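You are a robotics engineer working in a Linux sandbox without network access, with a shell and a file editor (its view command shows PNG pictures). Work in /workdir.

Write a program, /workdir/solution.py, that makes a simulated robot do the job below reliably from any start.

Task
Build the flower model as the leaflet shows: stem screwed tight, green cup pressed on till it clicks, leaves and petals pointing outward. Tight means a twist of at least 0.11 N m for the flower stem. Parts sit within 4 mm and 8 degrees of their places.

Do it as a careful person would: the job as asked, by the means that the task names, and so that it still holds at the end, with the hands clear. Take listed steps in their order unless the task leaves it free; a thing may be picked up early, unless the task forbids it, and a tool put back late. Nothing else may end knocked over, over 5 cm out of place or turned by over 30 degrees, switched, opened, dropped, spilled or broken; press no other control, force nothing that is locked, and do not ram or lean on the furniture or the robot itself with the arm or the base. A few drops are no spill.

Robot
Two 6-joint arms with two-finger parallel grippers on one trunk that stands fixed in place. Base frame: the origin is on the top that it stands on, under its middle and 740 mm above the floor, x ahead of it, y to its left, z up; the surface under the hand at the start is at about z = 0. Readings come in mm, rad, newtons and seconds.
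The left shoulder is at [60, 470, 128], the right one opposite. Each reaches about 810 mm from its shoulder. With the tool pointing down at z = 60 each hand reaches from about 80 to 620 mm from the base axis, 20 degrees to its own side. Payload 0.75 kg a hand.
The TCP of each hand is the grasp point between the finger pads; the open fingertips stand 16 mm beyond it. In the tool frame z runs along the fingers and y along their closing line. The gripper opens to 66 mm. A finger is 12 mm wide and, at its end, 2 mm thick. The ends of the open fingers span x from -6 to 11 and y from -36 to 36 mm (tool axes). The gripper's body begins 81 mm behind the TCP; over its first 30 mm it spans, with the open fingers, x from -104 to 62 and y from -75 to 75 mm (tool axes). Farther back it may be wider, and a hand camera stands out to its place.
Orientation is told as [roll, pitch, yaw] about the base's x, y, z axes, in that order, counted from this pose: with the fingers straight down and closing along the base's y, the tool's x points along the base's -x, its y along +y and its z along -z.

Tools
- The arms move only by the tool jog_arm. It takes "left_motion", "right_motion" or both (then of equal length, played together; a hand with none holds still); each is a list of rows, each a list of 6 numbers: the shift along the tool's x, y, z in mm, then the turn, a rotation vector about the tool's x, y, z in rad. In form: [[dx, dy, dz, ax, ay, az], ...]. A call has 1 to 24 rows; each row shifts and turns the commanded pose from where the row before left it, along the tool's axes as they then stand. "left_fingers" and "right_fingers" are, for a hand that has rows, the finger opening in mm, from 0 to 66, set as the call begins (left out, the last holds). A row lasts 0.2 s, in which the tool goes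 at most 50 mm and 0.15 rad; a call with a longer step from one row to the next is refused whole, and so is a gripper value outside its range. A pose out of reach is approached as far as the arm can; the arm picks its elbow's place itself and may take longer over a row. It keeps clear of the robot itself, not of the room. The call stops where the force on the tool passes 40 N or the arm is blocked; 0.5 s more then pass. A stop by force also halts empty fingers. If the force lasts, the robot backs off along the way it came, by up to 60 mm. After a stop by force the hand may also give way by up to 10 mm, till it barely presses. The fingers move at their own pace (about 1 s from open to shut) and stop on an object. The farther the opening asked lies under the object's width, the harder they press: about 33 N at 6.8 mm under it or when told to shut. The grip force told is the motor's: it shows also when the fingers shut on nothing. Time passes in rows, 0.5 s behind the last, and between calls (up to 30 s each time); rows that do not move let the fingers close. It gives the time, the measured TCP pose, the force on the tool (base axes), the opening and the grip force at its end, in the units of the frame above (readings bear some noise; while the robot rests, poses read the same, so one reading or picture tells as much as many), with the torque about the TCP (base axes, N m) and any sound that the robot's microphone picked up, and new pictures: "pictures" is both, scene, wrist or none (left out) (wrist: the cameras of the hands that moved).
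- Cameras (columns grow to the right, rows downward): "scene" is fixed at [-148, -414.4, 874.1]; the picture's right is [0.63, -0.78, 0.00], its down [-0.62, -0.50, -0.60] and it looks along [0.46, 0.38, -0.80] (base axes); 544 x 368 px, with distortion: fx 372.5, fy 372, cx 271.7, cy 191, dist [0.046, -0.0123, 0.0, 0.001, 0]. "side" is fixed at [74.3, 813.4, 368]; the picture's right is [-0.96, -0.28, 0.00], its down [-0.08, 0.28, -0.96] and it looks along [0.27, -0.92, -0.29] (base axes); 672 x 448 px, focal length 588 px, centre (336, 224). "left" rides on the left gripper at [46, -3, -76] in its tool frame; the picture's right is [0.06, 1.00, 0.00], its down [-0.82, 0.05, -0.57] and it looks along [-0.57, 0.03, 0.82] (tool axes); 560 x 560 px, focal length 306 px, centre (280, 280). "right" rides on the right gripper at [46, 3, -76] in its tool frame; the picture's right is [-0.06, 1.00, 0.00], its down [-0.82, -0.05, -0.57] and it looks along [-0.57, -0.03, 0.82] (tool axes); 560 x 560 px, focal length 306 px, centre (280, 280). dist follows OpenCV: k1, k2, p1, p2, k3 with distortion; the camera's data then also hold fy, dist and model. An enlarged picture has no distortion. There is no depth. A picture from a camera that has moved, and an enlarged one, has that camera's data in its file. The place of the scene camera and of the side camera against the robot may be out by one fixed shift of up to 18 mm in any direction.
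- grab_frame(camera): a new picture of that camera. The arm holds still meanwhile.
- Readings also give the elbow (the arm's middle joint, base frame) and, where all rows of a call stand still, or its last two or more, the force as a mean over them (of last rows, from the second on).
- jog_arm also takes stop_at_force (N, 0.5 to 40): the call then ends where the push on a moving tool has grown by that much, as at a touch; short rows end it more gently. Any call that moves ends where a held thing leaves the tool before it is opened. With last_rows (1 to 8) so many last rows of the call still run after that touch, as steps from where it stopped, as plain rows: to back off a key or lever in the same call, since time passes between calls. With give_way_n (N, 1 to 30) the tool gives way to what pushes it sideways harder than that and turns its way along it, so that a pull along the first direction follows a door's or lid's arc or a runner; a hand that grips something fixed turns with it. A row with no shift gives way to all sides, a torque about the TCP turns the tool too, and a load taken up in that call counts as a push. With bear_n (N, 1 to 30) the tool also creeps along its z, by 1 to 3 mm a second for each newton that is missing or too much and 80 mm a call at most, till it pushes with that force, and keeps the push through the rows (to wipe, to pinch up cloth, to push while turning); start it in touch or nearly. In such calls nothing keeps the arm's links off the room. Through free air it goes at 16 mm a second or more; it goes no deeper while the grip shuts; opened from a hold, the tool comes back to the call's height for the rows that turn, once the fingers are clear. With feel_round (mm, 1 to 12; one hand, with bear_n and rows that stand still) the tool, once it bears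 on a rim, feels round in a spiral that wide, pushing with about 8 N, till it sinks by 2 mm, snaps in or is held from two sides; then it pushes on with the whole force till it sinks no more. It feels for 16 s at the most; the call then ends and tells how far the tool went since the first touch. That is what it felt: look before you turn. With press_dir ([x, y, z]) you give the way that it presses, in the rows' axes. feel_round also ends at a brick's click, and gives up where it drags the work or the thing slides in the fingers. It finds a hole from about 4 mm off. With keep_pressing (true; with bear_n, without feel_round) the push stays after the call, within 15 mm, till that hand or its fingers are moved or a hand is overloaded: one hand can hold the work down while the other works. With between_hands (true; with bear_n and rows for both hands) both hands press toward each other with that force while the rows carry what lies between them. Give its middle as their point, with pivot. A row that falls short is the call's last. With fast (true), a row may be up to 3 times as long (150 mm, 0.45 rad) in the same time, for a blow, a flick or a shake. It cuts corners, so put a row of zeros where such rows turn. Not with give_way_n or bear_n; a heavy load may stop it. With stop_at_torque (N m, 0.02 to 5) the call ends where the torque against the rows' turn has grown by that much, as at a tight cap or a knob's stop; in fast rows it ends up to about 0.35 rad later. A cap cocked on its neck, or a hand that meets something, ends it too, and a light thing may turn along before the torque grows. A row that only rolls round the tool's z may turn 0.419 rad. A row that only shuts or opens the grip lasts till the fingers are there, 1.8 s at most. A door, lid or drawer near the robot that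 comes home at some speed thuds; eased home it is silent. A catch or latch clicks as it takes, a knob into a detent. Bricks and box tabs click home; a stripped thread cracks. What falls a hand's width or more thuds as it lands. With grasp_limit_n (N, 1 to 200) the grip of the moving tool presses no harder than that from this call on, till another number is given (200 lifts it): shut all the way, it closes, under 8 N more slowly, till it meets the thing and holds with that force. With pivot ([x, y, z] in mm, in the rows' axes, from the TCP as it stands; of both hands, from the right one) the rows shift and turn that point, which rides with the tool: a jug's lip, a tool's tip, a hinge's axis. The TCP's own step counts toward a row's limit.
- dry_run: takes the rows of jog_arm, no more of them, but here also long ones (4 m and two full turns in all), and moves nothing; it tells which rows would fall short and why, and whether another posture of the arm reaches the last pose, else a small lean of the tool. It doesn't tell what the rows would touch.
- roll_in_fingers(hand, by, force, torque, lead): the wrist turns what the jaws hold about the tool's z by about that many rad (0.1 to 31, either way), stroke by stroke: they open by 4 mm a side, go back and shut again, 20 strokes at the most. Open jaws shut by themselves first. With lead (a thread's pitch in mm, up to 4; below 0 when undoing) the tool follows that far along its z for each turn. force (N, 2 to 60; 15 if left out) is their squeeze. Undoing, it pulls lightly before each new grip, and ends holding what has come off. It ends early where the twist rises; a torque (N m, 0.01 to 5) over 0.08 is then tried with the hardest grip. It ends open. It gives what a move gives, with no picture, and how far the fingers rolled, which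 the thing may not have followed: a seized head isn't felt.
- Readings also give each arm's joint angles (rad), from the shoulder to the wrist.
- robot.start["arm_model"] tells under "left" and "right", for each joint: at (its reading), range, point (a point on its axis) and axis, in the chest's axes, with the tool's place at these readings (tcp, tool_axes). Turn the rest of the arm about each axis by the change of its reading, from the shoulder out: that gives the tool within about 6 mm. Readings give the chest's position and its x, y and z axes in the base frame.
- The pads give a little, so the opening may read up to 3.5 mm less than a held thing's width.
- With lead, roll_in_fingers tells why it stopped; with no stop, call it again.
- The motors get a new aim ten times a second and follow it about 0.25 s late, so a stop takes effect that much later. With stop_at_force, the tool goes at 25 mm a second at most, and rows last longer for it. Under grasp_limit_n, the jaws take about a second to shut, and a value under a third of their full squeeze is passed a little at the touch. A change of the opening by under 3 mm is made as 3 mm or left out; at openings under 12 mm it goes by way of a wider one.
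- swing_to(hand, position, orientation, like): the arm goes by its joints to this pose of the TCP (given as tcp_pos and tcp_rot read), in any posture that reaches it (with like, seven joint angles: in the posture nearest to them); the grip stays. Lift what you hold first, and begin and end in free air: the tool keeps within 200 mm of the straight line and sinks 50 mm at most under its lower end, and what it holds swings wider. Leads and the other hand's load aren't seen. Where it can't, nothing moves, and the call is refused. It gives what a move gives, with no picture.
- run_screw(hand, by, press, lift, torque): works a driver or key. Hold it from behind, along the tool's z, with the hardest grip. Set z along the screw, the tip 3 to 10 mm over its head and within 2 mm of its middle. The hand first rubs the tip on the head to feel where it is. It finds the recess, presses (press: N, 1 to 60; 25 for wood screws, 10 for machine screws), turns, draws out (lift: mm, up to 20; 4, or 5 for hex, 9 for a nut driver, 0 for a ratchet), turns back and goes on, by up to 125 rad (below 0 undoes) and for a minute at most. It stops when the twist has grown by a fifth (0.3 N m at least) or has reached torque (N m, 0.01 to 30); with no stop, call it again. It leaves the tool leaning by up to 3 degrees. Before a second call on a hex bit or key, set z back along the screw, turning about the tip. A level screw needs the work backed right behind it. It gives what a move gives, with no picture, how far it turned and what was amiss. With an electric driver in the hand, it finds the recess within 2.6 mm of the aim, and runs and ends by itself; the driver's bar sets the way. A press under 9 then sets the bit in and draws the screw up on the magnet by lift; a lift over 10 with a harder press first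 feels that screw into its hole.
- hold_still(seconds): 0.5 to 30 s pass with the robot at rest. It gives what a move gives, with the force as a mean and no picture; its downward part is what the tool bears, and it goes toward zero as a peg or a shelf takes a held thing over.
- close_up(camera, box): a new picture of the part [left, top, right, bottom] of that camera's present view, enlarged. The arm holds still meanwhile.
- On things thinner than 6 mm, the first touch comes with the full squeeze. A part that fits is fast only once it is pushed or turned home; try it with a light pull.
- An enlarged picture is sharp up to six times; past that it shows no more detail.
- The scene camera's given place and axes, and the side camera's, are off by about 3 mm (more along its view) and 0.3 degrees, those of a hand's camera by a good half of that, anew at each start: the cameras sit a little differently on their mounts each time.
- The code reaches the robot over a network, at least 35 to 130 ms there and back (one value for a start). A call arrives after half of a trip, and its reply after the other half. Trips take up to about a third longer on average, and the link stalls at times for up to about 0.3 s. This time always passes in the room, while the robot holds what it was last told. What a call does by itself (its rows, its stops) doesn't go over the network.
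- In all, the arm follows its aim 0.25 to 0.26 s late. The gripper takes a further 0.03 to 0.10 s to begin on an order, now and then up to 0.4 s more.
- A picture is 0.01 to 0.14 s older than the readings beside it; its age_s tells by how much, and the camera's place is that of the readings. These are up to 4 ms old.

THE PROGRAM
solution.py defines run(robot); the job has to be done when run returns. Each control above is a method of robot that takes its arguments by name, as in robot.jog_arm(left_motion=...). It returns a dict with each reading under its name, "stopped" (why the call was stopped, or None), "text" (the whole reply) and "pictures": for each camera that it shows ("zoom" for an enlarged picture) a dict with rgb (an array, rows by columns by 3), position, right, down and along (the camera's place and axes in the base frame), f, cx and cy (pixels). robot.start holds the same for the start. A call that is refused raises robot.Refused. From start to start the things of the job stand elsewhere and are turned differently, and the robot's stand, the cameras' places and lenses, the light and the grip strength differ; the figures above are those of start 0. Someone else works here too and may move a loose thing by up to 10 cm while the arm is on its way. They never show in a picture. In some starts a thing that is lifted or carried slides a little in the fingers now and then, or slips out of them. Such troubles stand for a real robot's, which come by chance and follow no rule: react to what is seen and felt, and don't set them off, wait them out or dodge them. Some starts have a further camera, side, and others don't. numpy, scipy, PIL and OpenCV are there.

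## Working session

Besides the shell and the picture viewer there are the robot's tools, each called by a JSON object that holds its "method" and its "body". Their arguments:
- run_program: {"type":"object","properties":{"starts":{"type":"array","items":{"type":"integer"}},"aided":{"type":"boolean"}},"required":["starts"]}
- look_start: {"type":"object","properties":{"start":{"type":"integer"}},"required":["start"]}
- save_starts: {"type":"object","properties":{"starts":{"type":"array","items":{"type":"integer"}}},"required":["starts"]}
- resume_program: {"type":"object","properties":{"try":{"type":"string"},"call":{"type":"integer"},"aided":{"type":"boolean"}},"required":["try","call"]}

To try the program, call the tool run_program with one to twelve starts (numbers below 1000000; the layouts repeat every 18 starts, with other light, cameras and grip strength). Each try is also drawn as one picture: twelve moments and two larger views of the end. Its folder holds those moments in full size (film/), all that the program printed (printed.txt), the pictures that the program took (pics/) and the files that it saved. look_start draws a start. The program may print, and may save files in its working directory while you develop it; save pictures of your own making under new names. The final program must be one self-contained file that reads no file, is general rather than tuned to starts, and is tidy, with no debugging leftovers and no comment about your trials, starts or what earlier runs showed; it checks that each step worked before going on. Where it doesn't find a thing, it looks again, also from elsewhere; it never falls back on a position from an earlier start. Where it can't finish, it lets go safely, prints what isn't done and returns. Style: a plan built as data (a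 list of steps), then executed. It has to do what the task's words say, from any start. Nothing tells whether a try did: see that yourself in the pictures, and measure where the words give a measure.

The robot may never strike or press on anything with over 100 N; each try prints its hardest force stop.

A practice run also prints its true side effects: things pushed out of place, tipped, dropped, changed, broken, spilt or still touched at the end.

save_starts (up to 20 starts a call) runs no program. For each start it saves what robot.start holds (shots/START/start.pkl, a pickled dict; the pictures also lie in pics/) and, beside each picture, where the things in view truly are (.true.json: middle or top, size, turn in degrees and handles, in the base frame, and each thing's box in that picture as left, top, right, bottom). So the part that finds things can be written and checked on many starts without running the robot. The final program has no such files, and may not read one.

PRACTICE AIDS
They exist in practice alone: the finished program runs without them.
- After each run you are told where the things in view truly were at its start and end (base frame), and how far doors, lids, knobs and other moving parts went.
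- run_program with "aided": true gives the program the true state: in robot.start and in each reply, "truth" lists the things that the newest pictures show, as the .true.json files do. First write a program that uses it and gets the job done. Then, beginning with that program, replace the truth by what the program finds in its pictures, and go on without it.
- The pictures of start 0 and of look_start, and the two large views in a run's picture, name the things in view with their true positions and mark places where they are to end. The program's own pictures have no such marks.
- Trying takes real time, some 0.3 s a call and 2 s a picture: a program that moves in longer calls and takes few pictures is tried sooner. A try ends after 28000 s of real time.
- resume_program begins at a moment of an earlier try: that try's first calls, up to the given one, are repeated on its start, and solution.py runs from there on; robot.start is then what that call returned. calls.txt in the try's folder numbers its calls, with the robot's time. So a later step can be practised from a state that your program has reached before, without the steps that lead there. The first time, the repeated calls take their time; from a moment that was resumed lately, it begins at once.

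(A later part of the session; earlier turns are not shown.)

```bash
cd /workdir && cat src/e_arm.py src/j_handle.py
```

```text
# ----------------------------------------------------------------------------
# Arms. Joints: waist, shoulder, elbow, forearm roll, wrist pitch, wrist roll.
# ----------------------------------------------------------------------------
LOWEST = np.array([-2.9, -1.5, 0.38, -2.6, 0.25, -2.9])
HIGHEST = np.array([2.9, 1.38, 2.8, 2.6, 2.15, 2.9])
STIFFNESS = np.array([300, 300, 300, 30, 30, 10]) * 1000.0


def about_y(angle):
    c, s = math.cos(angle), math.sin(angle)
    return np.array([[c, 0, s], [0, 1, 0], [-s, 0, c]])


def about_z(angle):
    c, s = math.cos(angle), math.sin(angle)
    return np.array([[c, -s, 0], [s, c, 0], [0, 0, 1]])


def loads(q):
    """Rough gravity moments on shoulder, elbow and wrist."""
    return np.array([math.sin(q[1]) + 0.83 * math.sin(q[1] + q[2]), math.sin(q[1] + q[2]),
                     math.sin(q[1] + q[2] + q[4])])


def lags(q):
    """How far each joint's command has to lead it when it moves down, and when it moves up."""
    shoulder, _, wrist = loads(q)
    return (np.array([-0.18, -1.38 * shoulder, -0.78, -0.21, -0.32 - 0.25 * wrist, -0.22]) * DEG,
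            np.array([0.18, 0.35 - 0.52 * shoulder, 0.11, 0.21, 0.16 - 0.25 * wrist, 0.22]) * DEG)


class Arm:
    """Poses are those of the true tool. errors holds what has been learnt about the readings."""

    def __init__(self, robot, side):
        self.robot, self.side = robot, side
        model = robot.start["arm_model"][side]
        points = np.array(model["point"])
        self.shoulder = points[1] + robot.start["chest position"]
        self.links = norm(points[3] - points[1]), norm(points[5] - points[3]), norm(model["tcp"] - points[5])
        self.errors = np.zeros(9)
        self.read(robot.start)
        self.aim = self.q + np.mean(lags(self.q), axis=0)
        eye = robot.start["pictures"][side]
        self.mount = inv(self.frames(self.q)[2]) @ eye_of(eye)
        self.gains, self.push, self.clicked = np.ones(3), 0.0, False

    def read(self, reply):
        R = Rotation.from_euler("xyz", reply[self.side + "_tcp_rot"]).as_matrix() @ DOWN
        self.q = self.joints(pose(R, reply[self.side + "_tcp_pos"]))
        self.gap, self.reply = reply[self.side + "_finger_gap"], reply

    def frames(self, q):
        """Elbow, wrist and tool for these joint angles."""
        waist = about_z(q[0])
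        forearm = waist @ about_y(q[1] + q[2])
        elbow = self.shoulder + self.links[0] * (waist @ about_y(q[1]))[:, 2]
        wrist = elbow + self.links[1] * forearm[:, 2]
        R = forearm @ about_z(q[3]) @ about_y(q[4]) @ about_z(q[5])
        return elbow, wrist, pose(R, wrist + self.links[2] * R[:, 2])

    def joints(self, T):
        upper, fore, hand = self.links
        wrist = T[:3, 3] - hand * T[:3, 2] - self.shoulder
        out, span = math.hypot(*wrist[:2]), norm(wrist)
        bend = math.acos(max(-1, min(1, (span ** 2 - upper ** 2 - fore ** 2) / (2 * upper * fore))))
        lift = math.atan2(out, wrist[2]) - math.atan2(fore * math.sin(bend), upper + fore * math.cos(bend))
        R = (about_z(heading(wrist)) @ about_y(lift + bend)).T @ T[:3, :3]
        return np.array([heading(wrist), lift, bend, math.atan2(R[1, 2], R[0, 2]),
                         math.acos(max(-1, min(1, R[2, 2]))), math.atan2(R[2, 1], -R[2, 0])])

    def deviation(self, q, errors):
        off = errors[:6].copy()
        off[[1, 2, 4]] += errors[6:] * loads(q)
        return off

    def tool(self, q, errors=None):
        return self.frames(q + self.deviation(q, self.errors if errors is None else errors))[2]

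    @property
    def pose(self):
        return self.tool(self.q)

    @property
    def eye(self):
        return self.pose @ self.mount

    def solve(self, T):
        """The readings at which the tool truly is at T."""
        q = self.joints(T)
        return q - self.deviation(q - self.deviation(q, self.errors), self.errors)

    def room(self, q):
        """How far (rad) these joint angles keep from their limits."""
        return min(np.min(q - LOWEST), np.min(HIGHEST - q))

    def call(self, control, **arguments):
        reply = getattr(self.robot, control)(**arguments)
        self.read(reply)
        self.clicked |= any(sound in str(reply.get("heard")) for sound in ("snap", "click"))
        return reply

    def rows(self, aims, pace):
        """Pairs of a joint command and the row that leads to it. pace is the share of the full speed."""
        rows = []
        for last, aim in zip([self.aim] + aims, aims):
            pieces, excess = 1, 2
            while excess > 1:
                steps = np.linspace(last, aim, pieces + 1)
                tools = [self.frames(q)[2] for q in steps]
                gaps = [gap_between(A, B) for A, B in zip(tools, tools[1:])]
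                excess = max(np.abs(aim - last).max() / pieces / 0.2,
                             *(max(norm(gap[:3]) / 48 / pace, norm(gap[3:]) / 0.145 / pace ** 0.5) for gap in gaps))
                pieces = math.ceil(pieces * excess)
            rows += zip(steps[1:], (gap.tolist() for gap in gaps))
        return rows

    def jog(self, rows, fingers=None, **options):
        if fingers is not None:
            options[self.side + "_fingers"] = float(np.clip(fingers, 0, 66))
        return self.call("jog_arm", **{self.side + "_motion": rows}, **options)

    def bend(self, force, at):
        """How far the joints' commands have to lead for a point of the tool to push with this force."""
        spot = lambda q: put(self.frames(q)[2], at)
        return np.array([spot(self.q + d) - spot(self.q) for d in np.eye(6) * 1e-4]) @ force / 1e-4 / STIFFNESS

    def follow(self, path, fingers=None, free=True, push=0.0, pace=1.0):
        """Go through these readings, leading each joint by its lag. Tells whether nothing stopped the arm."""
        anchor, aim, way, aims = self.q, self.aim - self.push, np.zeros(6), []
        for k, q in enumerate(path):
            moving = np.abs(q - anchor) > 0.05 * DEG
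            way, anchor = np.where(moving, np.sign(q - anchor), way), np.where(moving, q, anchor)
            down, up = lags(q)
            aim = np.where(way == 0, aim, anchor + np.where(way > 0, up, down))
            aims.append(aim + self.push + (push - self.push) * min(1, (k + 1) / min(len(path), 3)))
        rows, self.push = self.rows(aims, pace), push
        for k in range(0, len(rows), 24):
            reply = self.jog([row for _, row in rows[k:k + 24]], fingers)
            self.aim, fingers = rows[k:k + 24][-1][0], None
            if reply["stopped"]:
                self.aim, self.push = self.q, 0.0
                return False
        if free and not np.any(push):
            down, up = lags(self.q)
            likely = np.where(way == 0, np.clip(self.aim, self.q + down, self.q + up),
                              self.q + np.where(way > 0, up, down))
            self.aim = self.aim + 0.7 * (likely - self.aim)
        return True

    def line(self, A, B, step=20.0):
        gap = gap_between(A, B)
        count = int(max(norm(gap[:3]), 330 * norm(gap[3:])) / step) + 1
        return [self.solve(blend(A, B, k / count)) for k in range(1, count + 1)]

    def move(self, T, step=20.0, **options):
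        return self.follow(self.line(self.pose, T, step), **options)

    def settle(self, T, within=1.0, tries=3):
        for _ in range(tries):
            gap = gap_between(self.pose, T)
            if norm(gap[:3]) < within and norm(gap[3:]) < within * 0.8 * DEG:
                break
            self.move(T)

    def bear(self, point, pushes):
        """Push down with a point of the tool by each (pose, force) in turn, and yield after each.
        The point is steered over its place in that pose."""
        aside, drift, level = np.zeros(3), np.zeros(3), math.inf
        for T, force in pushes:
            aside -= 0.4 * drift * [1, 1, 0]
            level = min(level, put(self.pose, point)[2] - 1)
            lower = shift(0, 0, level - put(T, point)[2]) @ T
            if not self.move(lower, 2, free=False, push=self.bend(aside - Z * force, point)):
                return
            drift = put(self.pose, point) - put(T, point)
            tr("   bear", force, aside.round(1), drift.round(1), self.reply[self.side + "_ft_force"], self.reply.get("heard"))
            yield force

    def twist(self, readings=1):
        """The mean of some readings of the torque about the upright, the last move's first."""
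        replies = [self.reply] + [self.jog([[0] * 6]) for _ in range(readings - 1)]
        return np.mean([reply[self.side + "_moment"][2] for reply in replies])

    def fingers(self, gap, **options):
        return self.jog([[0] * 6], gap, **options)

    def picture(self, data):
        screens = [(finger_shape(self.gap), self.pose)]
        return Picture(data, self.eye, self.gains, screens)

    def look(self, points=None, margin=12.0):
        """A picture by the hand's camera; enlarged round these points, if any are given."""
        if points is None:
            return self.picture(self.robot.grab_frame(camera=self.side)["pictures"][self.side])
        lens = self.robot.start["pictures"][self.side]
        size = lens["rgb"].shape[0]
        local = put(inv(self.eye), np.reshape(points, (-1, 3)))
        depth = np.maximum(local[:, 2:], 20)
        uv = np.clip([lens["cx"], lens["cy"]] + lens["f"] * local[:, :2] / depth, 0, size)
        side = int(np.clip(np.ptp(uv, axis=0).max() + 2 * margin * lens["f"] / np.median(depth), size / 6, size))
        left, top = np.clip((uv.min(0) + uv.max(0) - side) / 2, 0, size - side).astype(int).tolist()
        reply = self.robot.close_up(camera=self.side, box=[left, top, left + side, top + side])
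        return self.picture(reply["pictures"]["zoom"])

    def learn_camera(self, data):
        """The grey fingers show the camera's colour cast, and where it sits against them."""
        picture, T = self.picture(data), self.pose
        pixels = picture.rgb[~grown(~picture.cover(picture.screens), 12)]
        low, high = np.percentile(pixels.mean(1), [25, 70])
        grey = pixels[(pixels.mean(1) >= low) & (pixels.mean(1) <= high)].mean(0)
        self.gains = self.gains * np.clip(grey.mean() / grey * [0.985, 0.99, 1.025], 0.8, 1.25)
        picture = Picture(data, self.eye, self.gains)
        found = fit([picture], finger_shape(self.gap), T, 5, belief(T, 1.8, 0.15 * DEG, about=self.mount[:3, 3]))
        if found.score > 0.3:
            self.mount = inv(found.pose) @ self.eye


def eye_of(data):
    U, _, V = np.linalg.svd(np.array([data["right"], data["down"], data["along"]]).T)
    return pose(U @ V, data["position"])


class Bearings:
    """A Kalman filter over both arms' reading errors and the poses of the base and the cup."""

    def __init__(self, arms):
        self.arms, self.marks = arms, []
        self.spread = np.diag(np.r_[np.tile([1.2] * 6 + [0.5] * 3, 2) * DEG, np.ones(12)] ** 2)

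    def block(self, kind):
        return slice(18, 24) if kind is BASE else slice(24, 30)

    def loosen(self, thing, shifts, turns):
        """The thing may have moved by about this much (mm, degrees). The cup rocks about its foot."""
        k, foot = self.block(thing.kind), -Z * (CUP_FOOT - 6) * (thing.kind is CUP)
        self.spread[k, k] += np.linalg.inv(belief(np.eye(4), shifts, np.array(turns) * DEG, about=foot))

    def mark(self, thing, shifts, turns):
        k = self.block(thing.kind)
        self.marks.append(thing)
        self.spread[k], self.spread[:, k] = 0, 0
        self.loosen(thing, shifts, turns)

    def unmark(self, thing):
        self.marks = [mark for mark in self.marks if mark is not thing]

    def sight(self, arm, thing, found):
        seen = inv(arm.eye) @ found.pose
        H, first = np.zeros((6, 30)), 9 * self.arms.index(arm)
        H[:, self.block(thing.kind)] = np.eye(6)
        for k, nudge in enumerate(np.eye(9) * 1e-4):
            H[:, first + k] = -gap_between(found.pose, arm.tool(arm.q, arm.errors + nudge) @ arm.mount @ seen) / 1e-4
        noise = (np.linalg.inv(found.information)
                 + np.linalg.inv(belief(found.pose, 0.35, 0.12 * DEG, about=(inv(seen))[:3, 3])))
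        miss = gap_between(thing.pose, found.pose)
        weight = np.linalg.inv(H @ self.spread @ H.T + noise)
        gain = self.spread @ H.T @ weight
        change = gain @ miss
        self.spread = self.spread - gain @ H @ self.spread
        self.spread = (self.spread + self.spread.T) / 2
        for k, each in enumerate(self.arms):
            each.errors = each.errors + change[9 * k:9 * k + 9]
        for mark in self.marks:
            mark.pose = mark.pose @ step_of(change[self.block(mark.kind)])
        return miss @ weight @ miss


# ----------------------------------------------------------------------------
# Taking parts up and laying them down.
# ----------------------------------------------------------------------------
SLIDES = [(0, (0, 0)), (0, (0, 6)), (12, (0, 0)), (-12, (0, 0)), (0, (5, 3)), (0, (-5, 3)), (12, (0, 6)), (-12, (0, 6)),
          (25, (0, 3)), (-25, (0, 3)), (0, (0, 12)), (40, (0, 3)), (-40, (0, 3))]


def centred(kind, local):
    """How a part that lay so between the open fingers sits in them once they have shut."""
    pad = put(inv(local), TIPS - 5 * Z)
    axis = local[:3, 1] if kind.period == 360 else local[:3, 2]
    goal = Y * np.sign(axis[1]) if kind.period == 360 else axis * [1, 0, 1]
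    pad = pad * [1, 0, 1] if kind.period == 360 else pad * Z
    at = put(local, pad)
    return shift(at * [1, 0, 1]) @ pose(swing(axis, goal)) @ shift(-at) @ local


def squashed(thing):
    """The shape of a held part: leaves and petals are soft, and narrow along the fingers' closing line."""
    shape, across = thing.kind.shape, thing.local[1]
    if thing.kind not in (LEAF, PETAL):
        return shape
    points = shape.points - (1 - SOFT) * np.outer(shape.points @ across[:3] + across[3], across[:3])
    return Shape((points, shape.faces, shape.paint))


class Handler(Scout):
    def steer(self, arm, T, step=20.0, **options):
        """A straight move. Where something is in the way, the arm goes back."""
        start = arm.pose
        if not arm.move(T, step, **options):
            raise Setback(f"the {arm.side} arm was stopped: {arm.reply['stopped']}")
        if arm.reply[arm.side + "_ft_force"][2] > 18:
            arm.move(start, step)
            raise Setback(f"something is in the {arm.side} hand's way")

    def grip_of(self, arm):
        """The grip in which the arm has its part."""
        thing = self.table.held(arm)
        return Grip(inv(thing.local), thing.width, 0.0)

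    def holds(self, arm):
        return 0.62 * self.grip_of(arm).width < arm.gap < self.grip_of(arm).width + 6

    def line_up(self, plan):
        """Bring the open fingers round the part, looking at it on the way."""
        arm, thing, tool, opening = plan.arm, plan.thing, plan.tool, plan.opening
        self.go(arm, tool @ shift(0, 0, -APPROACH), opening)
        self.scan(arm)
        back = APPROACH
        for _ in range(6):
            if thing not in self.table.things or not self.sight(arm, thing, 6 if back == APPROACH else 3):
                self.lose(thing, thing.middle)
                raise Setback(f"the {thing.kind.name} is not where it was")
            options = list(takings(thing.kind, thing.pose, plan.grip))
            turned = [norm(gap_between(tool, option[1])[3:]) for option in options]
            _, option = Room(self.table, arm, thing).stance(
                [option for option, angle in zip(options, turned) if angle < min(turned) + 1e-6], 0.05, -4)
            if option is None:
                raise Setback(f"the {thing.kind.name} cannot be taken as planned")
            change = gap_between(tool @ shift(TIPS), option[1] @ shift(TIPS))
            tool, opening = option[1], option[3]
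            if norm(change[:3]) > 12 or norm(change[3:]) > 12 * DEG:
                back = APPROACH
                self.go(arm, tool @ shift(0, 0, -back), opening)
            elif back == APPROACH:
                self.steer(arm, tool @ shift(0, 0, -back), fingers=opening)
                back = 18.0
                self.steer(arm, tool @ shift(0, 0, -back), 10)
            else:
                arm.settle(tool @ shift(0, 0, -back), 1.2, 1)
                self.steer(arm, tool, 5)
                arm.settle(tool, 0.8, 2)
                if norm(gap_between(arm.pose, tool)[:3]) > 2 + 2 * len(thing.tries):
                    self.steer(arm, tool @ shift(0, 0, -APPROACH), 8)
                    raise Setback(f"the fingers do not get round the {thing.kind.name}")
                return
        raise Setback(f"the {thing.kind.name} is hard to make out")

    def take(self, plan):
        arm, thing = plan.arm, plan.thing
        thing.tries.append(plan.tool)
        self.line_up(plan)
        local = inv(arm.pose) @ thing.pose
        arm.fingers(0, grasp_limit_n=200)
        thing.host, thing.local, thing.width = arm, centred(thing.kind, local), plan.grip.width
        tr("TAKE", thing.kind.name, arm.side, "cost %.1f" % plan.cost, "lean %.0f" % (math.acos(-arm.pose[2, 2]) / DEG), "off", (gap_between(plan.grip.tool, inv(local)) * [1, 1, 1, 57, 57, 57]).round(1) if thing.kind.period == 360 else local[:3, 3].round(1), "gap", arm.gap)
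        self.bearings.unmark(thing)
        for each in self.arms:
            each.clicked = False
        if not self.holds(arm):
            self.let_go(arm, plan.opening, -APPROACH * arm.pose[:3, 2])
            raise Setback(f"the fingers missed the {thing.kind.name}")
        in_holder = thing.upright and thing.kind not in (STEM, CUP)
        self.steer(arm, shift(0, 0, 5 + in_holder * thing.kind.depth) @ arm.pose, 5)
        thing.tries.clear()
        self.examine(arm)

    def examine(self, arm):
        """See how the held part sits in the fingers. Tells whether it was clearly seen."""
        thing = self.table.held(arm)
        if not self.holds(arm):
            raise Setback(f"the {thing.kind.name} has slipped out")
        shape, T, pad = squashed(thing), thing.pose, shift(TIPS - 5 * Z)
        picture, pivot = arm.look(put(T, shape.points), 10), (inv(thing.local) @ pad)[:3, 3]
        best = fit([picture], shape, T, 1.5, belief(T, 0.25, 0.5 * DEG, arm.pose, pivot))
        for k in (0.75, 0.9, 1) if thing.kind in (PISTIL, STAMEN) else ():  # dev
            f = _fit([picture], Shape((shape.points - (1 - k) * np.outer(shape.points @ thing.local[1, :3] + thing.local[1, 3], thing.local[1, :3]), shape.faces, shape.paint)), T, 1.5, belief(T, 0.25, 0.5 * DEG, arm.pose, pivot))  # dev
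            tr("    k", k, "gap", arm.gap, round(f.score, 2), f.seen, (gap_between(T, f.pose) * [1, 1, 1, 57, 57, 57]).round(1))
        first, prior = best, belief(T, (2, 0.4, 2), np.array([1, 8, 1]) * DEG, arm.pose, pivot)
        merit = lambda found: (found.score - 0.4) * found.seen - norm(gap_between(T, found.pose)[3:]) / DEG / 2
        for angle, slide in SLIDES:
            if best.score > (0.82 if best is first else 0.92):
                break
            start = arm.pose @ pad @ shift(slide[0], 0, slide[1]) @ turn(Y, angle * DEG) @ inv(pad) @ thing.local
            found = fit([picture], shape, start, 4, prior)
            if found.score > first.score + 0.1 and merit(found) > merit(best):
                best = found
        moved_by = gap_between(T, best.pose)
        clear = best.seen >= 20 and best.score > (0.85 if norm(moved_by[3:]) > 6 * DEG else 0.65)
        tr("EXAMINED", round(first.score, 2), round(best.score, 2), best.seen, (moved_by * [1, 1, 1, 57, 57, 57]).round(1), clear)
        if clear:
            thing.pose = best.pose
        return clear

    def examine_at(self, arm, T):
        """Go to T with the held part and examine it: there, or else against another background."""
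        inward = unit((arm.shoulder - T[:3, 3]) * [1, 1, 0])
        self.go(arm, T)
        for offset in (0 * Z, 110 * inward + 40 * Z, 200 * inward + 60 * Z):
            if (not offset.any() or self.try_going(arm, shift(offset) @ T)) and self.examine(arm):
                break

    def let_go(self, arm, opening, way):
        thing = self.table.held(arm)
        if thing:
            thing.attach(None)
        arm.fingers(opening)
        self.steer(arm, shift(way) @ arm.pose, 8)

    def lose(self, thing, near):
        """The thing is not where it was thought to be: look for it."""
        if thing in self.table.things:
            self.forget(thing)
        self.search(thing.kind, near)

    def lay_down(self, arm, places):
        """Lay the held part at the best of these (cost, pose) places, and look where it has come to rest."""
        thing = self.table.held(arm)
        tries = list(thing.tries)
        for looked in (False, True):
            _, option = Room(self.table, arm).stance(layings(thing.kind, places, self.grip_of(arm), tries), 0.06)
            if option is None:
                raise Setback(f"there is no place to lay the {thing.kind.name}")
            _, tool, out, opening, _ = option
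            thing.tries.append(tool)
            self.go(arm, shift(0, 0, 24) @ tool)
            if not looked:
                self.examine(arm)
        self.steer(arm, shift(0, 0, 6) @ tool, 8)
        self.steer(arm, tool, 3)
        self.let_go(arm, opening, out)
        thing.tries.clear()
        if not self.sight(arm, thing, 8):
            self.lose(thing, thing.middle)

    def make_ready(self, kind, seat):
        """A plan to take up a part of this kind so that it can be seated. If need be, one is first laid down anew."""
        table = self.table
        for _ in range(4):
            if not table.loose(kind):
                self.search(kind)
            things = [thing for thing in table.loose(kind) if norm(thing.pose[:3, 3] - seat[:3, 3]) < 20]
            things = things or table.loose(kind)
            if not things:
                raise Setback(f"no {kind.name} is to be seen")
            direct = choose(table, things, kind.grips, lambda room, grip: room.stance(seatings(kind, seat, grip))[0])
            if direct and direct.cost < 5:
                return direct
            places = lay_bys(table, things[0], seat)
            relay = choose(table, things, kind.all_grips, lambda room, grip: room.stance(layings(kind, places, grip))[0])
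            if direct and (not relay or direct.cost < relay.cost + 2):
                return direct
            if not relay:
                break
            self.take(relay)
            self.lay_down(relay.arm, places)
        raise Setback(f"no {kind.name} can be taken to its seat")
```

```bash
cd /workdir && cat src/c_parts.py src/h_choose.py; cat dev/sum.sh dev/ins.sh dev/sub.py build.py; ls dev
```

```text
# ----------------------------------------------------------------------------
# The kit. A part's origin is where it sits on its seat; z is up, x is along a blade.
# ----------------------------------------------------------------------------
def slot_mark(T):
    return moved(T, decal(oblong(3.3, 7.3, 0.02), "hole"))


def base_shapes():
    body = lathe([(65, -BASE_THICK), (65.7, -3), (65.1, -0.8), (63.5, 0)], "slate", n=48)
    stud = lathe([(3.9, 0), (3.9, 11), (3.1, 12)], "steel")
    label = moved(shift(47, 0, 0), decal(oblong(6.05, 26.05, 0.1), "label"))
    return Shape(body, stud, label, *map(slot_mark, LEAF_SEATS)), Shape(label)


def tray_shape():
    holders = [(x, y, 17, 12) for x, y in ((-85, 356), (0, 356), (85, 356), (-45, 236), (45, 236), (50, -265.5),
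                                           (115, -265.5))] + [(-28, -291, 14, 14), (-93, -250, 11, 100.5)]
    return Shape(decal(oblong(*TRAY_HALF, 0), "felt"),
                 loft([oblong(*(TRAY_HALF + 5), z) for z in (-TRAY_TOP, -0.1)], "blank"),
                 *(moved(shift(x, y, 0), loft([oblong(hx, hy, z) for z in (0, 15)], "wood"))
                   for x, y, hx, hy in holders))


def cup_shape():
    fifth = ((63.0, 0), (62.55, 18), (75.8, 34.3), (76.5, 36), (75.8, 37.7), (62.55, 54))
    rim = np.array([rot(Z * (72 * k + a) * DEG) @ X * r for k in range(5) for r, a in fifth])
    return Shape(loft([rim - 15 * Z, rim], "green side", ("green side", "green")),
                 lathe([(16, -CUP_FOOT), (16, -23), (60, -15.1)], "blank"),
                 lathe([(14, 0), (14, BOSS)], "blank", ("blank", "lime"), 24),
                 decal(circle(5.3, BOSS + 0.02), "hole"), *map(slot_mark, PETAL_SEATS),
                 *(moved(T, decal(circle(3.3, 0.02, 16), "hole")) for T in STAMEN_SEATS))


def bladed_shapes(stations, block_paint, blade_paint):
    """A block with a tab and a blade. Stations are x, z and half width."""
    block = loft([oblong(4 + r, 7 + r, z, r) for r, z in ((0.5, 0.1), (1.5, 0.7), (2, 2), (2, 17), (1.5, 18.3),
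                                                          (0.5, 18.9))], block_paint)
    across = np.linspace(-1, 1, 7)
    tops = [np.c_[np.full(7, x), w * across, z + 0.007 * (w * across) ** 2] for x, z, w in stations]
    blade = loft([np.vstack([top - 2.7 * Z, top[::-1]]) for top in tops], blade_paint)
    tab = loft([oblong(2.7, 6.8, z) for z in (-14, 0.5)], block_paint)
    bare = Shape(block, blade)
    return Shape(block, blade, tab), bare, bare


def turned_shapes(profile, paints, *firsts):
    """A round part: whole, and from each of these points of its profile on."""
    return [Shape(lathe(profile[k:], paints[k:])) for k in (0, *firsts)]


def finger_shape(gap):
    pieces = []
    for side in (1, -1):
        rings = []
        for z, back, front, inner, outer in ((-62, -29.7, 23.2, 7.9, 39.5), (16, -1.4, 8.45, -0.05, 2.15)):
            low, high = sorted((side * (gap / 2 + inner), side * (gap / 2 + outer)))
            rings.append([[front, high, z], [back, high, z], [back, low, z], [front, low, z]])
        pieces.append(loft(rings, "finger", ("blank", "finger")))
        pieces.append(moved(shift(14, side * (gap / 2 + 42), 0),
                            loft([oblong(14, 30, z) for z in (-66, -47)], "blank")))
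    return Shape(*pieces)


def grip(z, yaw=0.0, lean=0.0, x=0.0):
    """The tool's pose in a part's frame, with the middle of the fingertips at (x, 0, z). Angles are degrees."""
    return tool_pose([x, 0, z], yaw * DEG, lean * DEG) @ shift(-TIPS)


def blade_grips(behind, over):
    """On the block's sides, the camera behind the block or over the blade. The hand leans toward the blade by these."""
    return [Grip(grip(5 + 0.15 * max(out - 10, 0), yaw, out if yaw else -out, -0.1 * max(out - 5, 0)), 14.0,
                 0.6 * bool(yaw) + (out / 30) ** 2) for yaw, outward in ((0, behind), (180, over)) for out in outward]


def awkward_grips():
    """From behind on the block of a blade that lies on its back; on the neck of one whose block is out of reach."""
    return ([Grip(grip(13, yaw, -lean if yaw else lean), 14.0, 6 + (lean - 140) / 10 + bool(yaw))
             for yaw in (0, 180) for lean in range(140, 165, 4)]
            + [Grip(grip(z, yaw, out if yaw else -out, x), width, 4 + x / 5 + (out / 40) ** 2)
               for x, z, width in ((4, 11, 17), (13, 12, 25), (21, 16, 34)) for yaw in (0, 180)
               for out in range(-60, 31, 10)])


def round_grips(z, width, leans, cost=0.0, yaws=(0,)):
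    return [Grip(grip(z + (z < 5) * 5.5 * math.sin(lean * DEG), yaw, lean), width, cost + (lean / 35) ** 2 + 0.3 * (lean < 0))
            for lean in leans for yaw in yaws]


class Kind:
    """bare: the shape without what a seat hides. patch: the piece that has the telling paint.
    depth: how far it sinks into or onto its seat. period: the turn about z after which it is the same, or 0.
    rests: roll and pitch (degrees) in which it may be found, and how high its lowest point is then.
    grips: those by which it can be seated. other_grips only serve to lay it down anew."""

    def __init__(self, name, count, shapes, paint, depth, period, rests, grips=(), other_grips=()):
        self.name, self.count, self.paint, self.depth, self.period = name, count, paint, depth, period
        self.shape, self.bare, self.patch = shapes
        self.rests, self.grips, self.all_grips = rests, grips, [*grips, *other_grips]
        self.spins = [turn(Z, a * DEG) for a in range(0, 360, period or 15)]
        self.cloud = self.shape.cloud(5.0 if self.shape.radius < 100 else 12.0)


Grip = namedtuple("Grip", "tool width cost")
TIPS = np.array([3.5, 0, 16])
TRAY_HALF = np.array([149.5, 375])
TRAY_TOP, BASE_THICK, STEM_SHOULDER, CUP_FOOT, BOSS = 8.0, 24.0, 105.0, 36.5, 14.5
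STEM_FOOT, SOFT = 0.3, 0.75
LEVEL_LEANS = (70, 85, 100, -70, -85, -100)
CUP_TOP = STEM_FOOT + STEM_SHOULDER + CUP_FOOT
LEAF_SEATS = [turn(Z, a * DEG) @ shift(40, 0, 0) for a in (70, -70)]
PETAL_SEATS = [turn(Z, 72 * k * DEG) @ shift(51, 0, 0) for k in range(5)]
STAMEN_SEATS = [turn(Z, (72 * k + 36) * DEG) @ shift(34, 0, 0) for k in range(5)]

TRAY = Kind("tray", 1, [tray_shape()] * 3, "felt", 0, 360, ())
BOARD = Kind("leaflet", 1, [Shape(moved(turn(Y, -60 * DEG) @ shift(153, 0, 0), decal(oblong(153, 212, 0), "paper")))] * 3,
             "paper", 0, 360, ())
BASE = Kind("base", 1, [base_shapes()[k] for k in (0, 0, 1)], "label", 0, 360, [(0, 0, 0)])
CUP = Kind("cup", 1, [cup_shape()] * 3, "green", 12, 72, [(0, 0, 0), (0, 22, 0)],
           round_grips(1.5, 28, (0, 10, 20, 30), yaws=range(0, 72, 12)))
STEM = Kind("stem", 1, turned_shapes([(13, 0), (13, 21), (9.5, 41.5), (9, STEM_SHOULDER), (5, STEM_SHOULDER + 0.01),
                                      (5, 116), (4, 117)], ["green"] * 6, 0, 0), "green", 12, 0,
            [(0, 0, 0), (0, 92, 0)], round_grips(65, 18.5, (0, 15, 30, 45, 55)), round_grips(50, 18.5, LEVEL_LEANS))
LEAF = Kind("leaf", 2, bladed_shapes(
    [(5.5, 13.3, 8.1), (12.5, 18.1, 10.2), (19.6, 22.6, 13.9), (27.6, 27.4, 18.2), (36.4, 32.3, 21.3),
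     (45.1, 36.9, 22.0), (54.0, 41.1, 20.9), (62.9, 44.8, 18.5), (71.6, 48.2, 14.9), (80.5, 51.1, 10.0),
     (87.6, 53.1, 5.0), (93.7, 54.7, 0.5)], "green", "green"), "green", 14, 360,
    [(0, 3, 1), (0, 35, 0), (45, 30, 0), (-45, 30, 0), (180, -24, 0), (84, -15, 0), (-84, -15, 0)],
    blade_grips((20, 25), (4, 9, 14, 20, 25)), blade_grips(range(-75, 26, 15), range(-75, 26, 15)) + awkward_grips())
PETAL = Kind("petal", 5, bladed_shapes(
    [(5.5, 12.9, 7.9), (13.5, 16.5, 10.5), (21.7, 20.0, 15.0), (29.7, 23.1, 20.2), (37.7, 25.9, 24.9),
     (45.8, 28.6, 28.7), (53.8, 31.0, 30.8), (62.0, 33.1, 30.8), (68.3, 34.5, 28.9), (74.0, 35.7, 25.6),
     (78.8, 36.6, 20.9), (82.8, 37.3, 14.6), (85.3, 37.6, 7.7), (86.1, 37.7, 2.1)], "magenta", "pink"), "pink", 14, 360,
    [(0, 3, 1), (0, 26, 0), (40, 22, 0), (-40, 22, 0), (180, -18, 0), (84, -20, 0), (-84, -20, 0)],
    blade_grips(range(-40, 21, 10), range(-40, 21, 10)),
    blade_grips(range(-70, 21, 15), range(-70, 21, 15)) + awkward_grips())
PISTIL = Kind("pistil", 1, turned_shapes(
    [(4, -14), (5, -13), (5, 0), (8, 0.01), (12.2, 5.3), (13, 15), (9, 24), (4, 30), (4, 48.7), (8, 52.7), (8, 61.8),
     (5.4, 64)], ["lime"] * 11, 3, 0), "lime", 14, 0, [(0, 0, 0), (0, 96, 0)],
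    round_grips(7, 26, (0, 15, 30, 40, 50, 58, -15, -30, -40, -50)),
    round_grips(12, 26, LEVEL_LEANS) + round_grips(57, 16, LEVEL_LEANS, 5))
STAMEN = Kind("stamen", 5, turned_shapes(
    [(2, -14), (3, -13), (3, 0), (5.2, 0.01), (5.2, 2.9), (2.8, 2.91), (2.8, 36), (6.4, 38.5), (6.8, 45), (6.45, 52.2),
     (3, 56)], ["cream"] * 6 + ["yellow"] * 4, 3, 6), "yellow", 14, 0, [(0, 0, 1), (0, 89, 0)],
    round_grips(40, 13.6, (0, 10, 20, 30, 40, 50, -15, -30, -45)),
    round_grips(45, 13.6, LEVEL_LEANS) + round_grips(14, 5.6, LEVEL_LEANS, 5))
STALK = Shape(*(moved(T, (shape.points, shape.faces, shape.paint))
                for T, shape in ((np.eye(4), BASE.shape), (shift(0, 0, STEM_FOOT), STEM.shape))))


# ----------------------------------------------------------------------------
# Choosing: which arm takes which part by which grip.
# ----------------------------------------------------------------------------
Handling = namedtuple("Handling", "cost arm thing grip tool opening")
APPROACH = 45.0


def takings(kind, T, grip):
    """Ways to bring open fingers to this grip on a part that lies at T."""
    for spin in kind.spins:
        tool = T @ spin @ grip.tool
        if tool[2, 2] < -0.3:
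            for spare, cost in ((18, 0), (11, 0.8)):
                yield cost + tool[2, 1] ** 2, tool, -APPROACH * tool[:3, 2], grip.width + spare, spin


def seatings(kind, seat, grip):
    """Ways to seat a part that is held by this grip."""
    return [(0, seat @ spin @ grip.tool, Z * (kind.depth + 12), grip.width + 8, spin) for spin in kind.spins]


def choose(table, things, grips, onward):
    """The best handling of one of these things, or None. onward(room, grip) is the cost of what follows."""
    best = Handling(math.inf, *[None] * 5)
    for arm in table.arms:
        near = [(thing, Room(table, arm, thing)) for thing in things if norm(thing.middle - arm.shoulder) < 800]
        room = Room(table, arm, *things[:len(things) == 1])
        for grip in sorted(grips, key=lambda each: each.cost):
            for thing, around in near:
                if grip.cost < best.cost:
                    cost, option = around.stance(takings(thing.kind, thing.pose, grip))
                    cost += grip.cost + sum(1 + 3 * (norm(gap_between(T, option[1])[3:]) < 8 * DEG)
                                            for T in thing.tries if option)
                    if cost < best.cost:
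                        cost += onward(room, grip)
                    if cost < best.cost:
                        best = Handling(cost, arm, thing, grip, option[1], option[3])
    return best if best.arm else None


def free_places(room, kind):
    """Poses in which a part could lie flat and clear of everything, in mixed order."""
    lying = turn(Y, kind.rests[0 if kind is CUP else 1][1] * DEG)
    lying = shift(-put(lying, kind.shape.middle) * [1, 1, 0] - Z * put(lying, kind.cloud)[:, 2].min()) @ lying
    for x, y, yaw in np.random.default_rng(0).uniform((60, -420, 0), (500, 420, 2 * math.pi), (8000, 3)):
        T = shift(x, y, 0) @ turn(Z, yaw) @ lying
        points = put(T, kind.cloud[::5])
        floor = room.table.floor(np.vstack([points + [8, 8, 0], points - [8, 8, 0]]))
        if not np.ptp(floor) and room.tree.query(points, distance_upper_bound=20)[0].min() > 18:
            yield shift(0, 0, np.max(floor)) @ T


def lay_bys(table, thing, seat):
    """Places that the thing can be taken to its seat from: (cost, pose), cheapest first."""
    kind, places = thing.kind, []
    rooms = [Room(table, arm, thing) for arm in table.arms]
    endings = sorted(((grip.cost + room.stance(seatings(kind, seat, grip), 0.12)[0], room, grip)
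                      for room in rooms for grip in kind.grips), key=lambda ending: ending[0])
    for T in free_places(rooms[0], kind):
        best = math.inf
        for cost, room, grip in endings:
            if cost < best and norm(T[:3, 3] - room.arm.shoulder) < 700:
                best = min(best, cost + room.stance(takings(kind, T, grip), 0.2)[0])
        if best < math.inf:
            places.append((best, T))
        if len(places) == (300 if kind.period else 40):
            break
    if kind in (LEAF, PETAL) and thing.pose[2, 2] < 0:
        places += [(cost + pitch / 10, on_tip(kind, T, pitch)) for cost, T in places for pitch in (74, 82, 90)]
    return sorted(places, key=lambda place: place[0])


def on_tip(kind, T, pitch):
    """A blade that lies at T, raised onto its tip. Let go there, it sinks back the right way up."""
    tip = max(kind.shape.points, key=lambda point: point[0])
    return shift(2 * Z) @ T @ shift(tip) @ turn(Y, (pitch - kind.rests[1][1]) * DEG) @ shift(-tip)


def layings(kind, places, grip, tries=()):
    """Ways to lay a part that is held by this grip at one of these places."""
    return [(cost + more + 3 * sum(norm(tool[:3, 3] - U[:3, 3]) < 80 for U in tries), tool, *rest)
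            for cost, T in places for more, tool, *rest in takings(kind, T, grip) if more < 0.1]


def seats(kind):
    """The kind's seats, in the frame of the base or, for what goes on it, of the cup."""
    return {STEM: [shift(0, 0, STEM_FOOT)], LEAF: LEAF_SEATS,
            CUP: [shift(0, 0, CUP_TOP) @ turn(Z, 36 * DEG)], PETAL: PETAL_SEATS,
            PISTIL: [shift(0, 0, BOSS)], STAMEN: STAMEN_SEATS}[kind]


def host_of(kind):
    return BASE if kind in (STEM, LEAF, CUP) else CUP
#!/bin/bash
# sum.sh run : compact summary
R=/workdir/runs/$1
grep -E "TAKE|SETBACK|SEATED|SCREWED|STATE|over " $R/trace.txt | awk '/ over /{n++;next} /SEATED/{printf "%s pokes %d\n",$0,n;n=0;next} /STATE setback/{next} {print}' | sed 's/  */ /g' | cut -c1-${2:-110}
grep -E "heard|stopped in|out of reach" $R/calls.log | sed 's/ {.*gap [0-9. ]*|//' | cut -c1-200 | head -12
#!/bin/bash
# compact view of insertions
grep -E "TRIAL|over |lower|bear|END|SETBACK|EXAMINED|spot cup|SEATED|TAKE" /workdir/runs/$1/trace.txt | sed 's/\[ */[/g; s/  */ /g; s/ *\]/]/g' | python3 -c "
import sys,re
o=''
for l in sys.stdin:
    w=l.split();b=re.findall(r'\[[^\]]*\]',l)
    if w[1]=='TRIAL' or w[1]=='TAKE': o+='\n'+' '.join(w[:4])
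    elif w[1]=='over': o+=' OVER'+b[0]
    elif w[1]=='lower': o+=' L'+b[0]
    elif w[1]=='bear': o+=' b%s%s%.0f'%(w[2],b[1],eval(b[2])[2])
    elif w[1]=='EXAMINED': o+=' EX'+b[0]
    elif w[1]=='fit': o+=' cup'+l.split('tilt')[1].split()[0]
    else: o+=' '+' '.join(w[1:])
print(o)"
def sub(f,a,b):
    f='/workdir/src/'+f+'.py' if '/' not in f else f
    s=open(f).read();assert s.count(a)==1,(f,a,s.count(a));open(f,'w').write(s.replace(a,b))
"""build.py [dev]: concatenates src into solution.py without the development lines"""
import glob,re,sys,ast
if len(sys.argv)>1:
    open('solution.py','w').write("exec(open('/workdir/dev/hook.py').read())\ndef run(robot): "+sys.argv[1]+"\n");sys.exit()
out=[]
for f in sorted(glob.glob('src/[a-z]_*.py')):
    for l in open(f):
        if re.match(r'\s*(tr|dump)\(',l) or l.rstrip().endswith('# dev'): continue
        out.append(l)
s=''.join(out);ast.parse(s)
open('solution.py','w').write(s);print(len(out),'lines')
__pycache__
cupm.py
env.py
err0.pkl
err13.pkl
err7.pkl
exp.py
exp_old.py
hook.py
ins.sh
k.pkl
last.sh
leaf.pkl
lg.py
m_base.py
m_base2.py
m_col.py
m_cov.py
m_cup.py
m_err.py
m_err2.py
m_fing.py
m_foot.py
m_fr.py
m_k.py
m_k2.py
m_lag.py
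m_lay.py
m_leaflet.py
m_multi.py
m_multi2.py
m_petal.py
m_rest.py
m_rest2.py
m_rests.py
m_tray.py
m_tray2.py
off.py
petal.pkl
petal2.pkl
shapes0.py
st_cal.pkl
st_leaf.pkl
st_stem.pkl
sub.py
sum.sh
survey
t_find.py
t_hand.py
t_plan.py
tw.sh
views
vis.py
xlib.py
```

```bash
cd /workdir && cat dev/hook.py; bash dev/ins.sh 062_start23 | cut -c1-900 | sed -n 4,12p
```

```text
"""dev hooks: trace of fits with overlays, state saving"""
exec(open('/workdir/dev/env.py').read())
import io
_fit=fit;TR=open('trace.txt','w');RB=[None];LAST=[None]
KN={id(getattr(k,a)):k.name for k in(TRAY,BOARD,BASE,CUP,STEM,LEAF,PETAL,PISTIL,STAMEN) for a in('shape','bare')};KN[id(STALK)]='stalk'
def tr(*a): print(RB[0].n if RB[0] else 0,*a,file=TR,flush=True)
def fit(pictures,shape,T,*a,**k):
    f=_fit(pictures,shape,T,*a,**k);c=sys._getframe(1).f_code.co_name
    if c not in('identify','scan'):
        n=RB[0].n;nm=KN.get(id(shape),'held');key=(n,nm)
        if LAST[0] is None or LAST[0][0]!=key or f.score>LAST[0][1]:
            LAST[0]=(key,f.score);d=gap_between(T,f.pose)
            tr(' fit',c,nm,'%.2f'%f.score,f.seen,f.pose[:3,3].round(1),'tilt %.1f'%(math.acos(min(1,f.pose[2,2]))/DEG),'d',d[:3].round(1),(d[3:]/DEG).round(1))
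            if len(pictures)==1: cv2.imwrite(f'o{n:04d}_{nm}.jpg',overlay(pictures[0],[(shape,f.pose)]))
    return f
CL=('Arm','Thing','Table','Bearings','Scout','Builder')
def dump(b,name=None):
    R=RB[0];ids={};out=[]
    def enc(o):
        if isinstance(o,Kind): return ('K',o.name)
        if isinstance(o,Logged): return ('R',)
        if type(o).__name__ in CL:
            if id(o) not in ids:
                ids[id(o)]=len(out);out.append(None);out[ids[id(o)]]=(type(o).__name__,{k:enc(v) for k,v in o.__dict__.items() if k!='reply'})
            return ('O',ids[id(o)])
        if isinstance(o,list): return ('L',[enc(x) for x in o])
        return ('V',o)
    enc(b);st={**R.start,'pictures':{k:{**v,'rgb':v['rgb']} for k,v in R.start['pictures'].items() if k in('left','right')}}
    if not os.path.exists('start.pkl'): pickle.dump(st,open('start.pkl','wb'))
    pickle.dump((R.n,out),open(f'state{R.n:04d}.pkl','wb'));tr('STATE',name)
EDGES={2:-561,9:-561,1:-557,7:-657,10:-657,17:-609,0:-653,3:-649}
def load(run,n,robot=None):
    st=pickle.load(open(f'/workdir/runs/{run}/start.pkl','rb'));n,out=pickle.load(open(f'/workdir/runs/{run}/state{n:04d}.pkl','rb'))
    R=None
    if robot: R=RB[0]=Logged(robot,st);R.n=n
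    objs=[object.__new__(globals()['Builder' if c=='Scout' and 'Builder' in globals() else c]) for c,_ in out]
    KK={k.name:k for k in(TRAY,BOARD,BASE,*PARTS)}
    def dec(e): return KK[e[1]] if e[0]=='K' else R if e[0]=='R' else objs[e[1]] if e[0]=='O' else [dec(x) for x in e[1]] if e[0]=='L' else e[1]
    for o,(c,d) in zip(objs,out): o.__dict__.update({k:dec(v) for k,v in d.items()})
    for t in objs[0].table.things: t.__dict__.setdefault('fast',t.kind is STEM and t.seat is not None);t.__dict__.setdefault('tries',[]);t.__dict__.setdefault('width',t.kind.grips[0].width if t.kind.grips else 0)
    objs[0].table.__dict__.setdefault('edge',EDGES.get(int(run.split('start')[1])%18,-545))
    if robot:
        for a in objs[0].arms: a.read(robot.start);a.clicked=False
    return objs[0]
MID={'petal':[40,0,13],'leaf':[44,0,20.5],'stamen':[0,0,21],'pistil':[0,0,25],'stem':[0,0,58.5],'cup':[0,0,-11],'base':[0,0,-6]}
def check(b,st):
    th={}
    for f in glob.glob(f'/workdir/shots/{st%18}/pics/*.true.json'):
        for t in json.load(open(f))['things']: th[(t['name'],tuple(t['centre']))]=t
    s=''
    for t in b.table.things:
        k=t.kind
        if k.name not in MID: s+=f' {k.name}{t.pose[:2,3].round()}/{heading(t.pose[:3,0])/DEG:.1f}';continue
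        p=put(t.pose,MID[k.name]);c=min((x for x in th.values() if k.name in x['name']),key=lambda x:norm(p-x['centre']))
        s+=f" {k.name[:4]}({','.join('%.0f'%x for x in p-c['centre'])}"+(f" t{math.acos(min(1,t.pose[2,2]))/DEG-c['tilt']:.0f} y{wrap(heading(t.pose[:3,0])/DEG-c['yaw'],360):.0f}" if k in(PETAL,LEAF) else '')+')'
    return s+' missing '+str([k.name for k in b.missing()])
def startno(): return int(os.getcwd().split('start')[-1])
def guarded(b,f):
    try: f()
    except Exception:
        dump(b,'crash');raise
_run=run
def go_on(robot,run,n,first,last=99,attempts=3):
    global ATTEMPTS
    ATTEMPTS=attempts;b=load(run,n,robot);names=[s.name for s in PLAN];k=[i for i,x in enumerate(names) if first in x][0]
    def f():
        for s in PLAN[k:k+last]:
            if not carry_out(b,s): break
    guarded(b,f);return b
def whole(robot,attempts=4):
    global ATTEMPTS
    ATTEMPTS=attempts;RB[0]=Logged(robot);_run(RB[0])
263 TAKE leaf left EX[0.5 -0.1 0. -0. -0.2 -0.] EX[0.1 -0. -0. 0.1 -0. -0.2] OVER[0.2 -0.1 17.1] L[0.4 0.8 12.] b1[-0.3 0.1 -2.5]-1 b3[0.5 0. 0.2]-0 b3[0.5 0.2 -1.3]0 b3[-0.1 0.1 -3.9]-0 b4[-0.3 0.6 -8.5]-1 SEATED leaf [-0.2 0.2 -0.4 0.1 3.9 -0.1] SETBACK the leaf is not where it was
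304 TAKE leaf right EX[-0.4 0. 0.5 0.2 -0.8 -0.2] EX[-0.1 0. 0.1 0.1 0.2 -0.] OVER[0.5 0.2 16.3] L[0.2 -0.8 12.1] b1[-0.3 -1. -2.7]2 b3[0.5 -0.9 -2.6]2 b3[0.1 -0.4 -5.9]2 b3[0.4 -0.4 -8.6]2 SEATED leaf [-0.2 0.1 -1. -0.1 4.7 0.2] cup0.4 cup0.5
335 TAKE cup right EX[-0.1 -0.1 0.5 -0.1 -0.1 0.5] EX[0. -0. 0. 0.1 -0. 0.] OVER[-0.8 1.5 15.4] L[0.7 -0.7 10.5] b1[0.1 -0.5 -0.6]3 b2[-0.1 -0.4 -0.5]-4 b3[-0.1 -0.7 -1.]6 b3[-0. -0.4 -1.6]8 b6[0.1 -0.4 -1.8]2 b9[0.2 -0.5 -4.1]5 b3[-0.2 -0.2 -0.3]5 b3[-0.3 -0.4 -0.5]5 b3[-0.3 0.1 -0.3]-1 b4[-0.2 -0.1 -0.3]3 b5[-0.2 -0.1 -0.2]1 b6[-0.1 0. -0.3]9 b7[0. -0.1 -0.9]15 cup0.2 SEATED cup [0.7 -0. 5.7 0. 0.2 0.2] cup1.4 cup1.3 b3[-0. 0.3 1.1]-1 b6[-0.2 -0.3 0.9]13 b9[-0.1 -0.6 0.7]19 b12[-0.7 0.3 0.2]16 b15[-0.6 0.3 -0.2]22 b18[-0.2 0.1 -0.3]24 b21[-0.3 0.2 -0.4]25 b24[-1.3 2.2 -4.3]27 cup1.9
391 TAKE petal left EX[0.2 0. 0.8 -0.1 -0.3 -0.2] cup2.0 EX[-0.2 0. 0.1 0. 0.1 -0.1] OVER[-1. 1. 17.] L[0.3 -0.4 11.8] b1[-0.3 -0.6 0.]5 b2[-0.3 -0.5 0.1]0 b3[-0.2 -0.4 0.]7 b3[0.8 -0. -0.7]3 b3[0. 0.8 -0.8]2 b3[-0.3 -0. -0.9]2 b3[-0. -0.7 -0.9]6 b3[0.8 -1.1 -0.8]7 b3[1.7 -0.1 -0.5]5 b3[1.9 0.9 -0.4]6 b3[1.6 1.6 -0.5]-1 b3[1.1 1.4 -1.3]5 b3[0.1 1.1 -1.5]5 b3[0.2 -0.8 -0.8]1 b3[0.1 -0.6 -0.8]6 b3[0.1 -0.5 -0.7]7 b4[0.2 0.1 -0.6]1 b5[0.3 -0. -0.7]2 b6[0.3 0.1 -0.8]8 b7[0.3 0.5 -0.5]1 cup1.5 SETBACK the petal is not in its seat
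479 TAKE petal left EX[-0.1 0. -0.4 0. -0.3 -0.1] cup1.5 EX[0. -0.1 -0.1 -0.1 -0. -0.] OVER[0. 0.3 15.9] L[0.4 1.6 13.5] b1[0.9 1. -1.8]4 b2[0.4 0.6 -3.1]4 b3[0.5 0.7 -1.6]3 b3[0.6 1.3 -2.1]-0 b3[0.5 1.4 -2.1]2 b4[0.4 1.5 -3.1]-3 b5[0.2 1.5 -3.6]3 b6[-0.1 1. -8.6]6 b7[0.2 0.3 -10.3]6 SEATED petal [1.1 0.6 -0.3 0.2 2.7 0.]
513 TAKE petal left EX[-0.4 -0.1 0. 0.1 0.5 -0.] cup1.6 EX[-0.3 -0. 0.1 0.1 0.6 -0.1] OVER[0.1 0.3 16.5] L[0.8 -0.2 12.2] b1[0.8 0.3 -0.7]0 b2[-0.3 0.6 -4.5]3 b3[-0.6 0.2 -4.3]3 b3[-0.3 0. -8.2]2 SEATED petal [0.5 -0.6 1.1 0.2 4.1 -0.] SETBACK the petal is not where it was
550 TAKE petal right EX[0.9 0.2 -0. 0.5 0.1 1.1] EX[0.1 -0.2 0. -0.1 0.2 -0.4]
575 TAKE petal left EX[0.8 -0. 0.2 -0.1 0.2 -0.3] cup1.2 EX[0.1 0. -0.1 -0.1 -0. -0.] OVER[0.2 -0.1 17.3] L[-0.2 0.6 13.9] b1[-0.5 0.6 0.1]5 b2[-0.1 0.4 -2.9]2 b3[0.2 -0.5 -7.2]5 b3[-0.3 0.6 -5.3]5 SEATED petal [1.1 -0. -0.6 0.1 2.6 0.]
604 TAKE petal left EX[0.2 -0.1 0. 0. -0.2 0.] cup1.3 EX[-0. -0. 0.1 0. 0.1 0.1] OVER[-0.6 -0.5 17.5] L[0. 0.5 11.4] b1[0.4 0.2 -1.8]4 b3[0.3 0.9 -1.8]3 b3[-0.2 0.2 -5.6]4 b3[0. -0.7 -8.9]3 SEATED petal [0.7 0. 1.2 0.1 3.9 0.]
```

```bash
cd /workdir && cat > dev/m_final.py <<'E'
import glob,re,sys,collections
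res=collections.defaultdict(list)
for f in sorted(glob.glob('/workdir/runs/0[3-9]*/trace.txt')):
    kind=None;L=None;bs=[]
    def fin():
        global L,bs
        if L is not None and bs:
            # split: second push begins where forces restart 3,3,3,4.. ; use tail
            fs=[b[0] for b in bs];seq=[3,3,3,4,5,6,7]
            best=None
            for k in range(len(bs)+1):
                tail=fs[k:]
                if tail==seq[:len(tail)] and (k>0 and (L+bs[k-1][1]<({'cup':7.5,'stem':8.5}.get(kind,10.5))+0.15)):
                    best=k;break
            if best is not None:
                h=L+bs[best-1][1]+(bs[-1][1] if best<len(bs) else 0)
                res[kind].append((round(h,1),len(bs)-best,f.split('/')[-2]))
        L=None;bs=[]
    for l in open(f):
        w=l.split();b=re.findall(r'\[([^\]]*)\]',l)
        if len(w)<2: continue
        if w[1]=='TAKE': fin();kind=w[2]
        elif w[1]=='lower': L=float(b[0].split()[2]);bs=[]
        elif w[1]=='bear':
            if L is not None: bs.append((int(w[2]),float(b[1].split()[2])))
        elif w[1] in('SEATED','fit','SETBACK'): fin()
for k,v in res.items():
    v.sort(reverse=True);print(k,len(v),[(a,b) for a,b,c in v[:14]],'min',v[-1][0])
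E
python3 dev/m_final.py
```

```text
petal 42 [(9.8, 7), (4.1, 0), (1.4, 4), (1.4, 4), (1.4, 3), (1.4, 2), (1.4, 1), (1.2, 3), (1.0, 3), (0.9, 3), (0.9, 2), (0.8, 2), (0.7, 3), (0.7, 3)] min -1.1
stamen 46 [(3.9, 0), (3.8, 7), (3.4, 0), (3.3, 7), (1.5, 6), (1.5, 5), (1.5, 3), (1.4, 2), (1.3, 2), (1.2, 2), (1.2, 1), (1.1, 2), (1.1, 2), (1.0, 3)] min -6.1
leaf 17 [(4.5, 0), (1.4, 5), (1.2, 4), (1.2, 4), (1.0, 6), (1.0, 4), (1.0, 0), (0.8, 4), (0.8, 3), (0.7, 5), (0.0, 6), (-0.1, 7), (-0.2, 4), (-0.4, 4)] min -3.9
None 12 [(1.4, 4), (0.8, 4), (0.7, 2), (0.6, 4), (0.5, 3), (0.5, 3), (0.4, 2), (0.4, 0), (0.3, 3), (-0.2, 3), (-0.8, 2), (-3.9, 1)] min -3.9
stem 8 [(6.4, 2), (4.9, 0), (4.7, 2), (4.7, 2), (4.6, 0), (4.5, 1), (4.4, 1), (3.8, 4)] min 3.8
cup 8 [(5.5, 7), (5.5, 7), (5.5, 7), (5.4, 7), (5.2, 7), (4.9, 5), (4.8, 5), (4.8, 5)] min 4.8
pistil 8 [(1.0, 1), (0.5, 7), (0.5, 2), (0.4, 2), (0.3, 4), (-0.3, 2), (-0.6, 3), (-0.6, 2)] min -0.6
```

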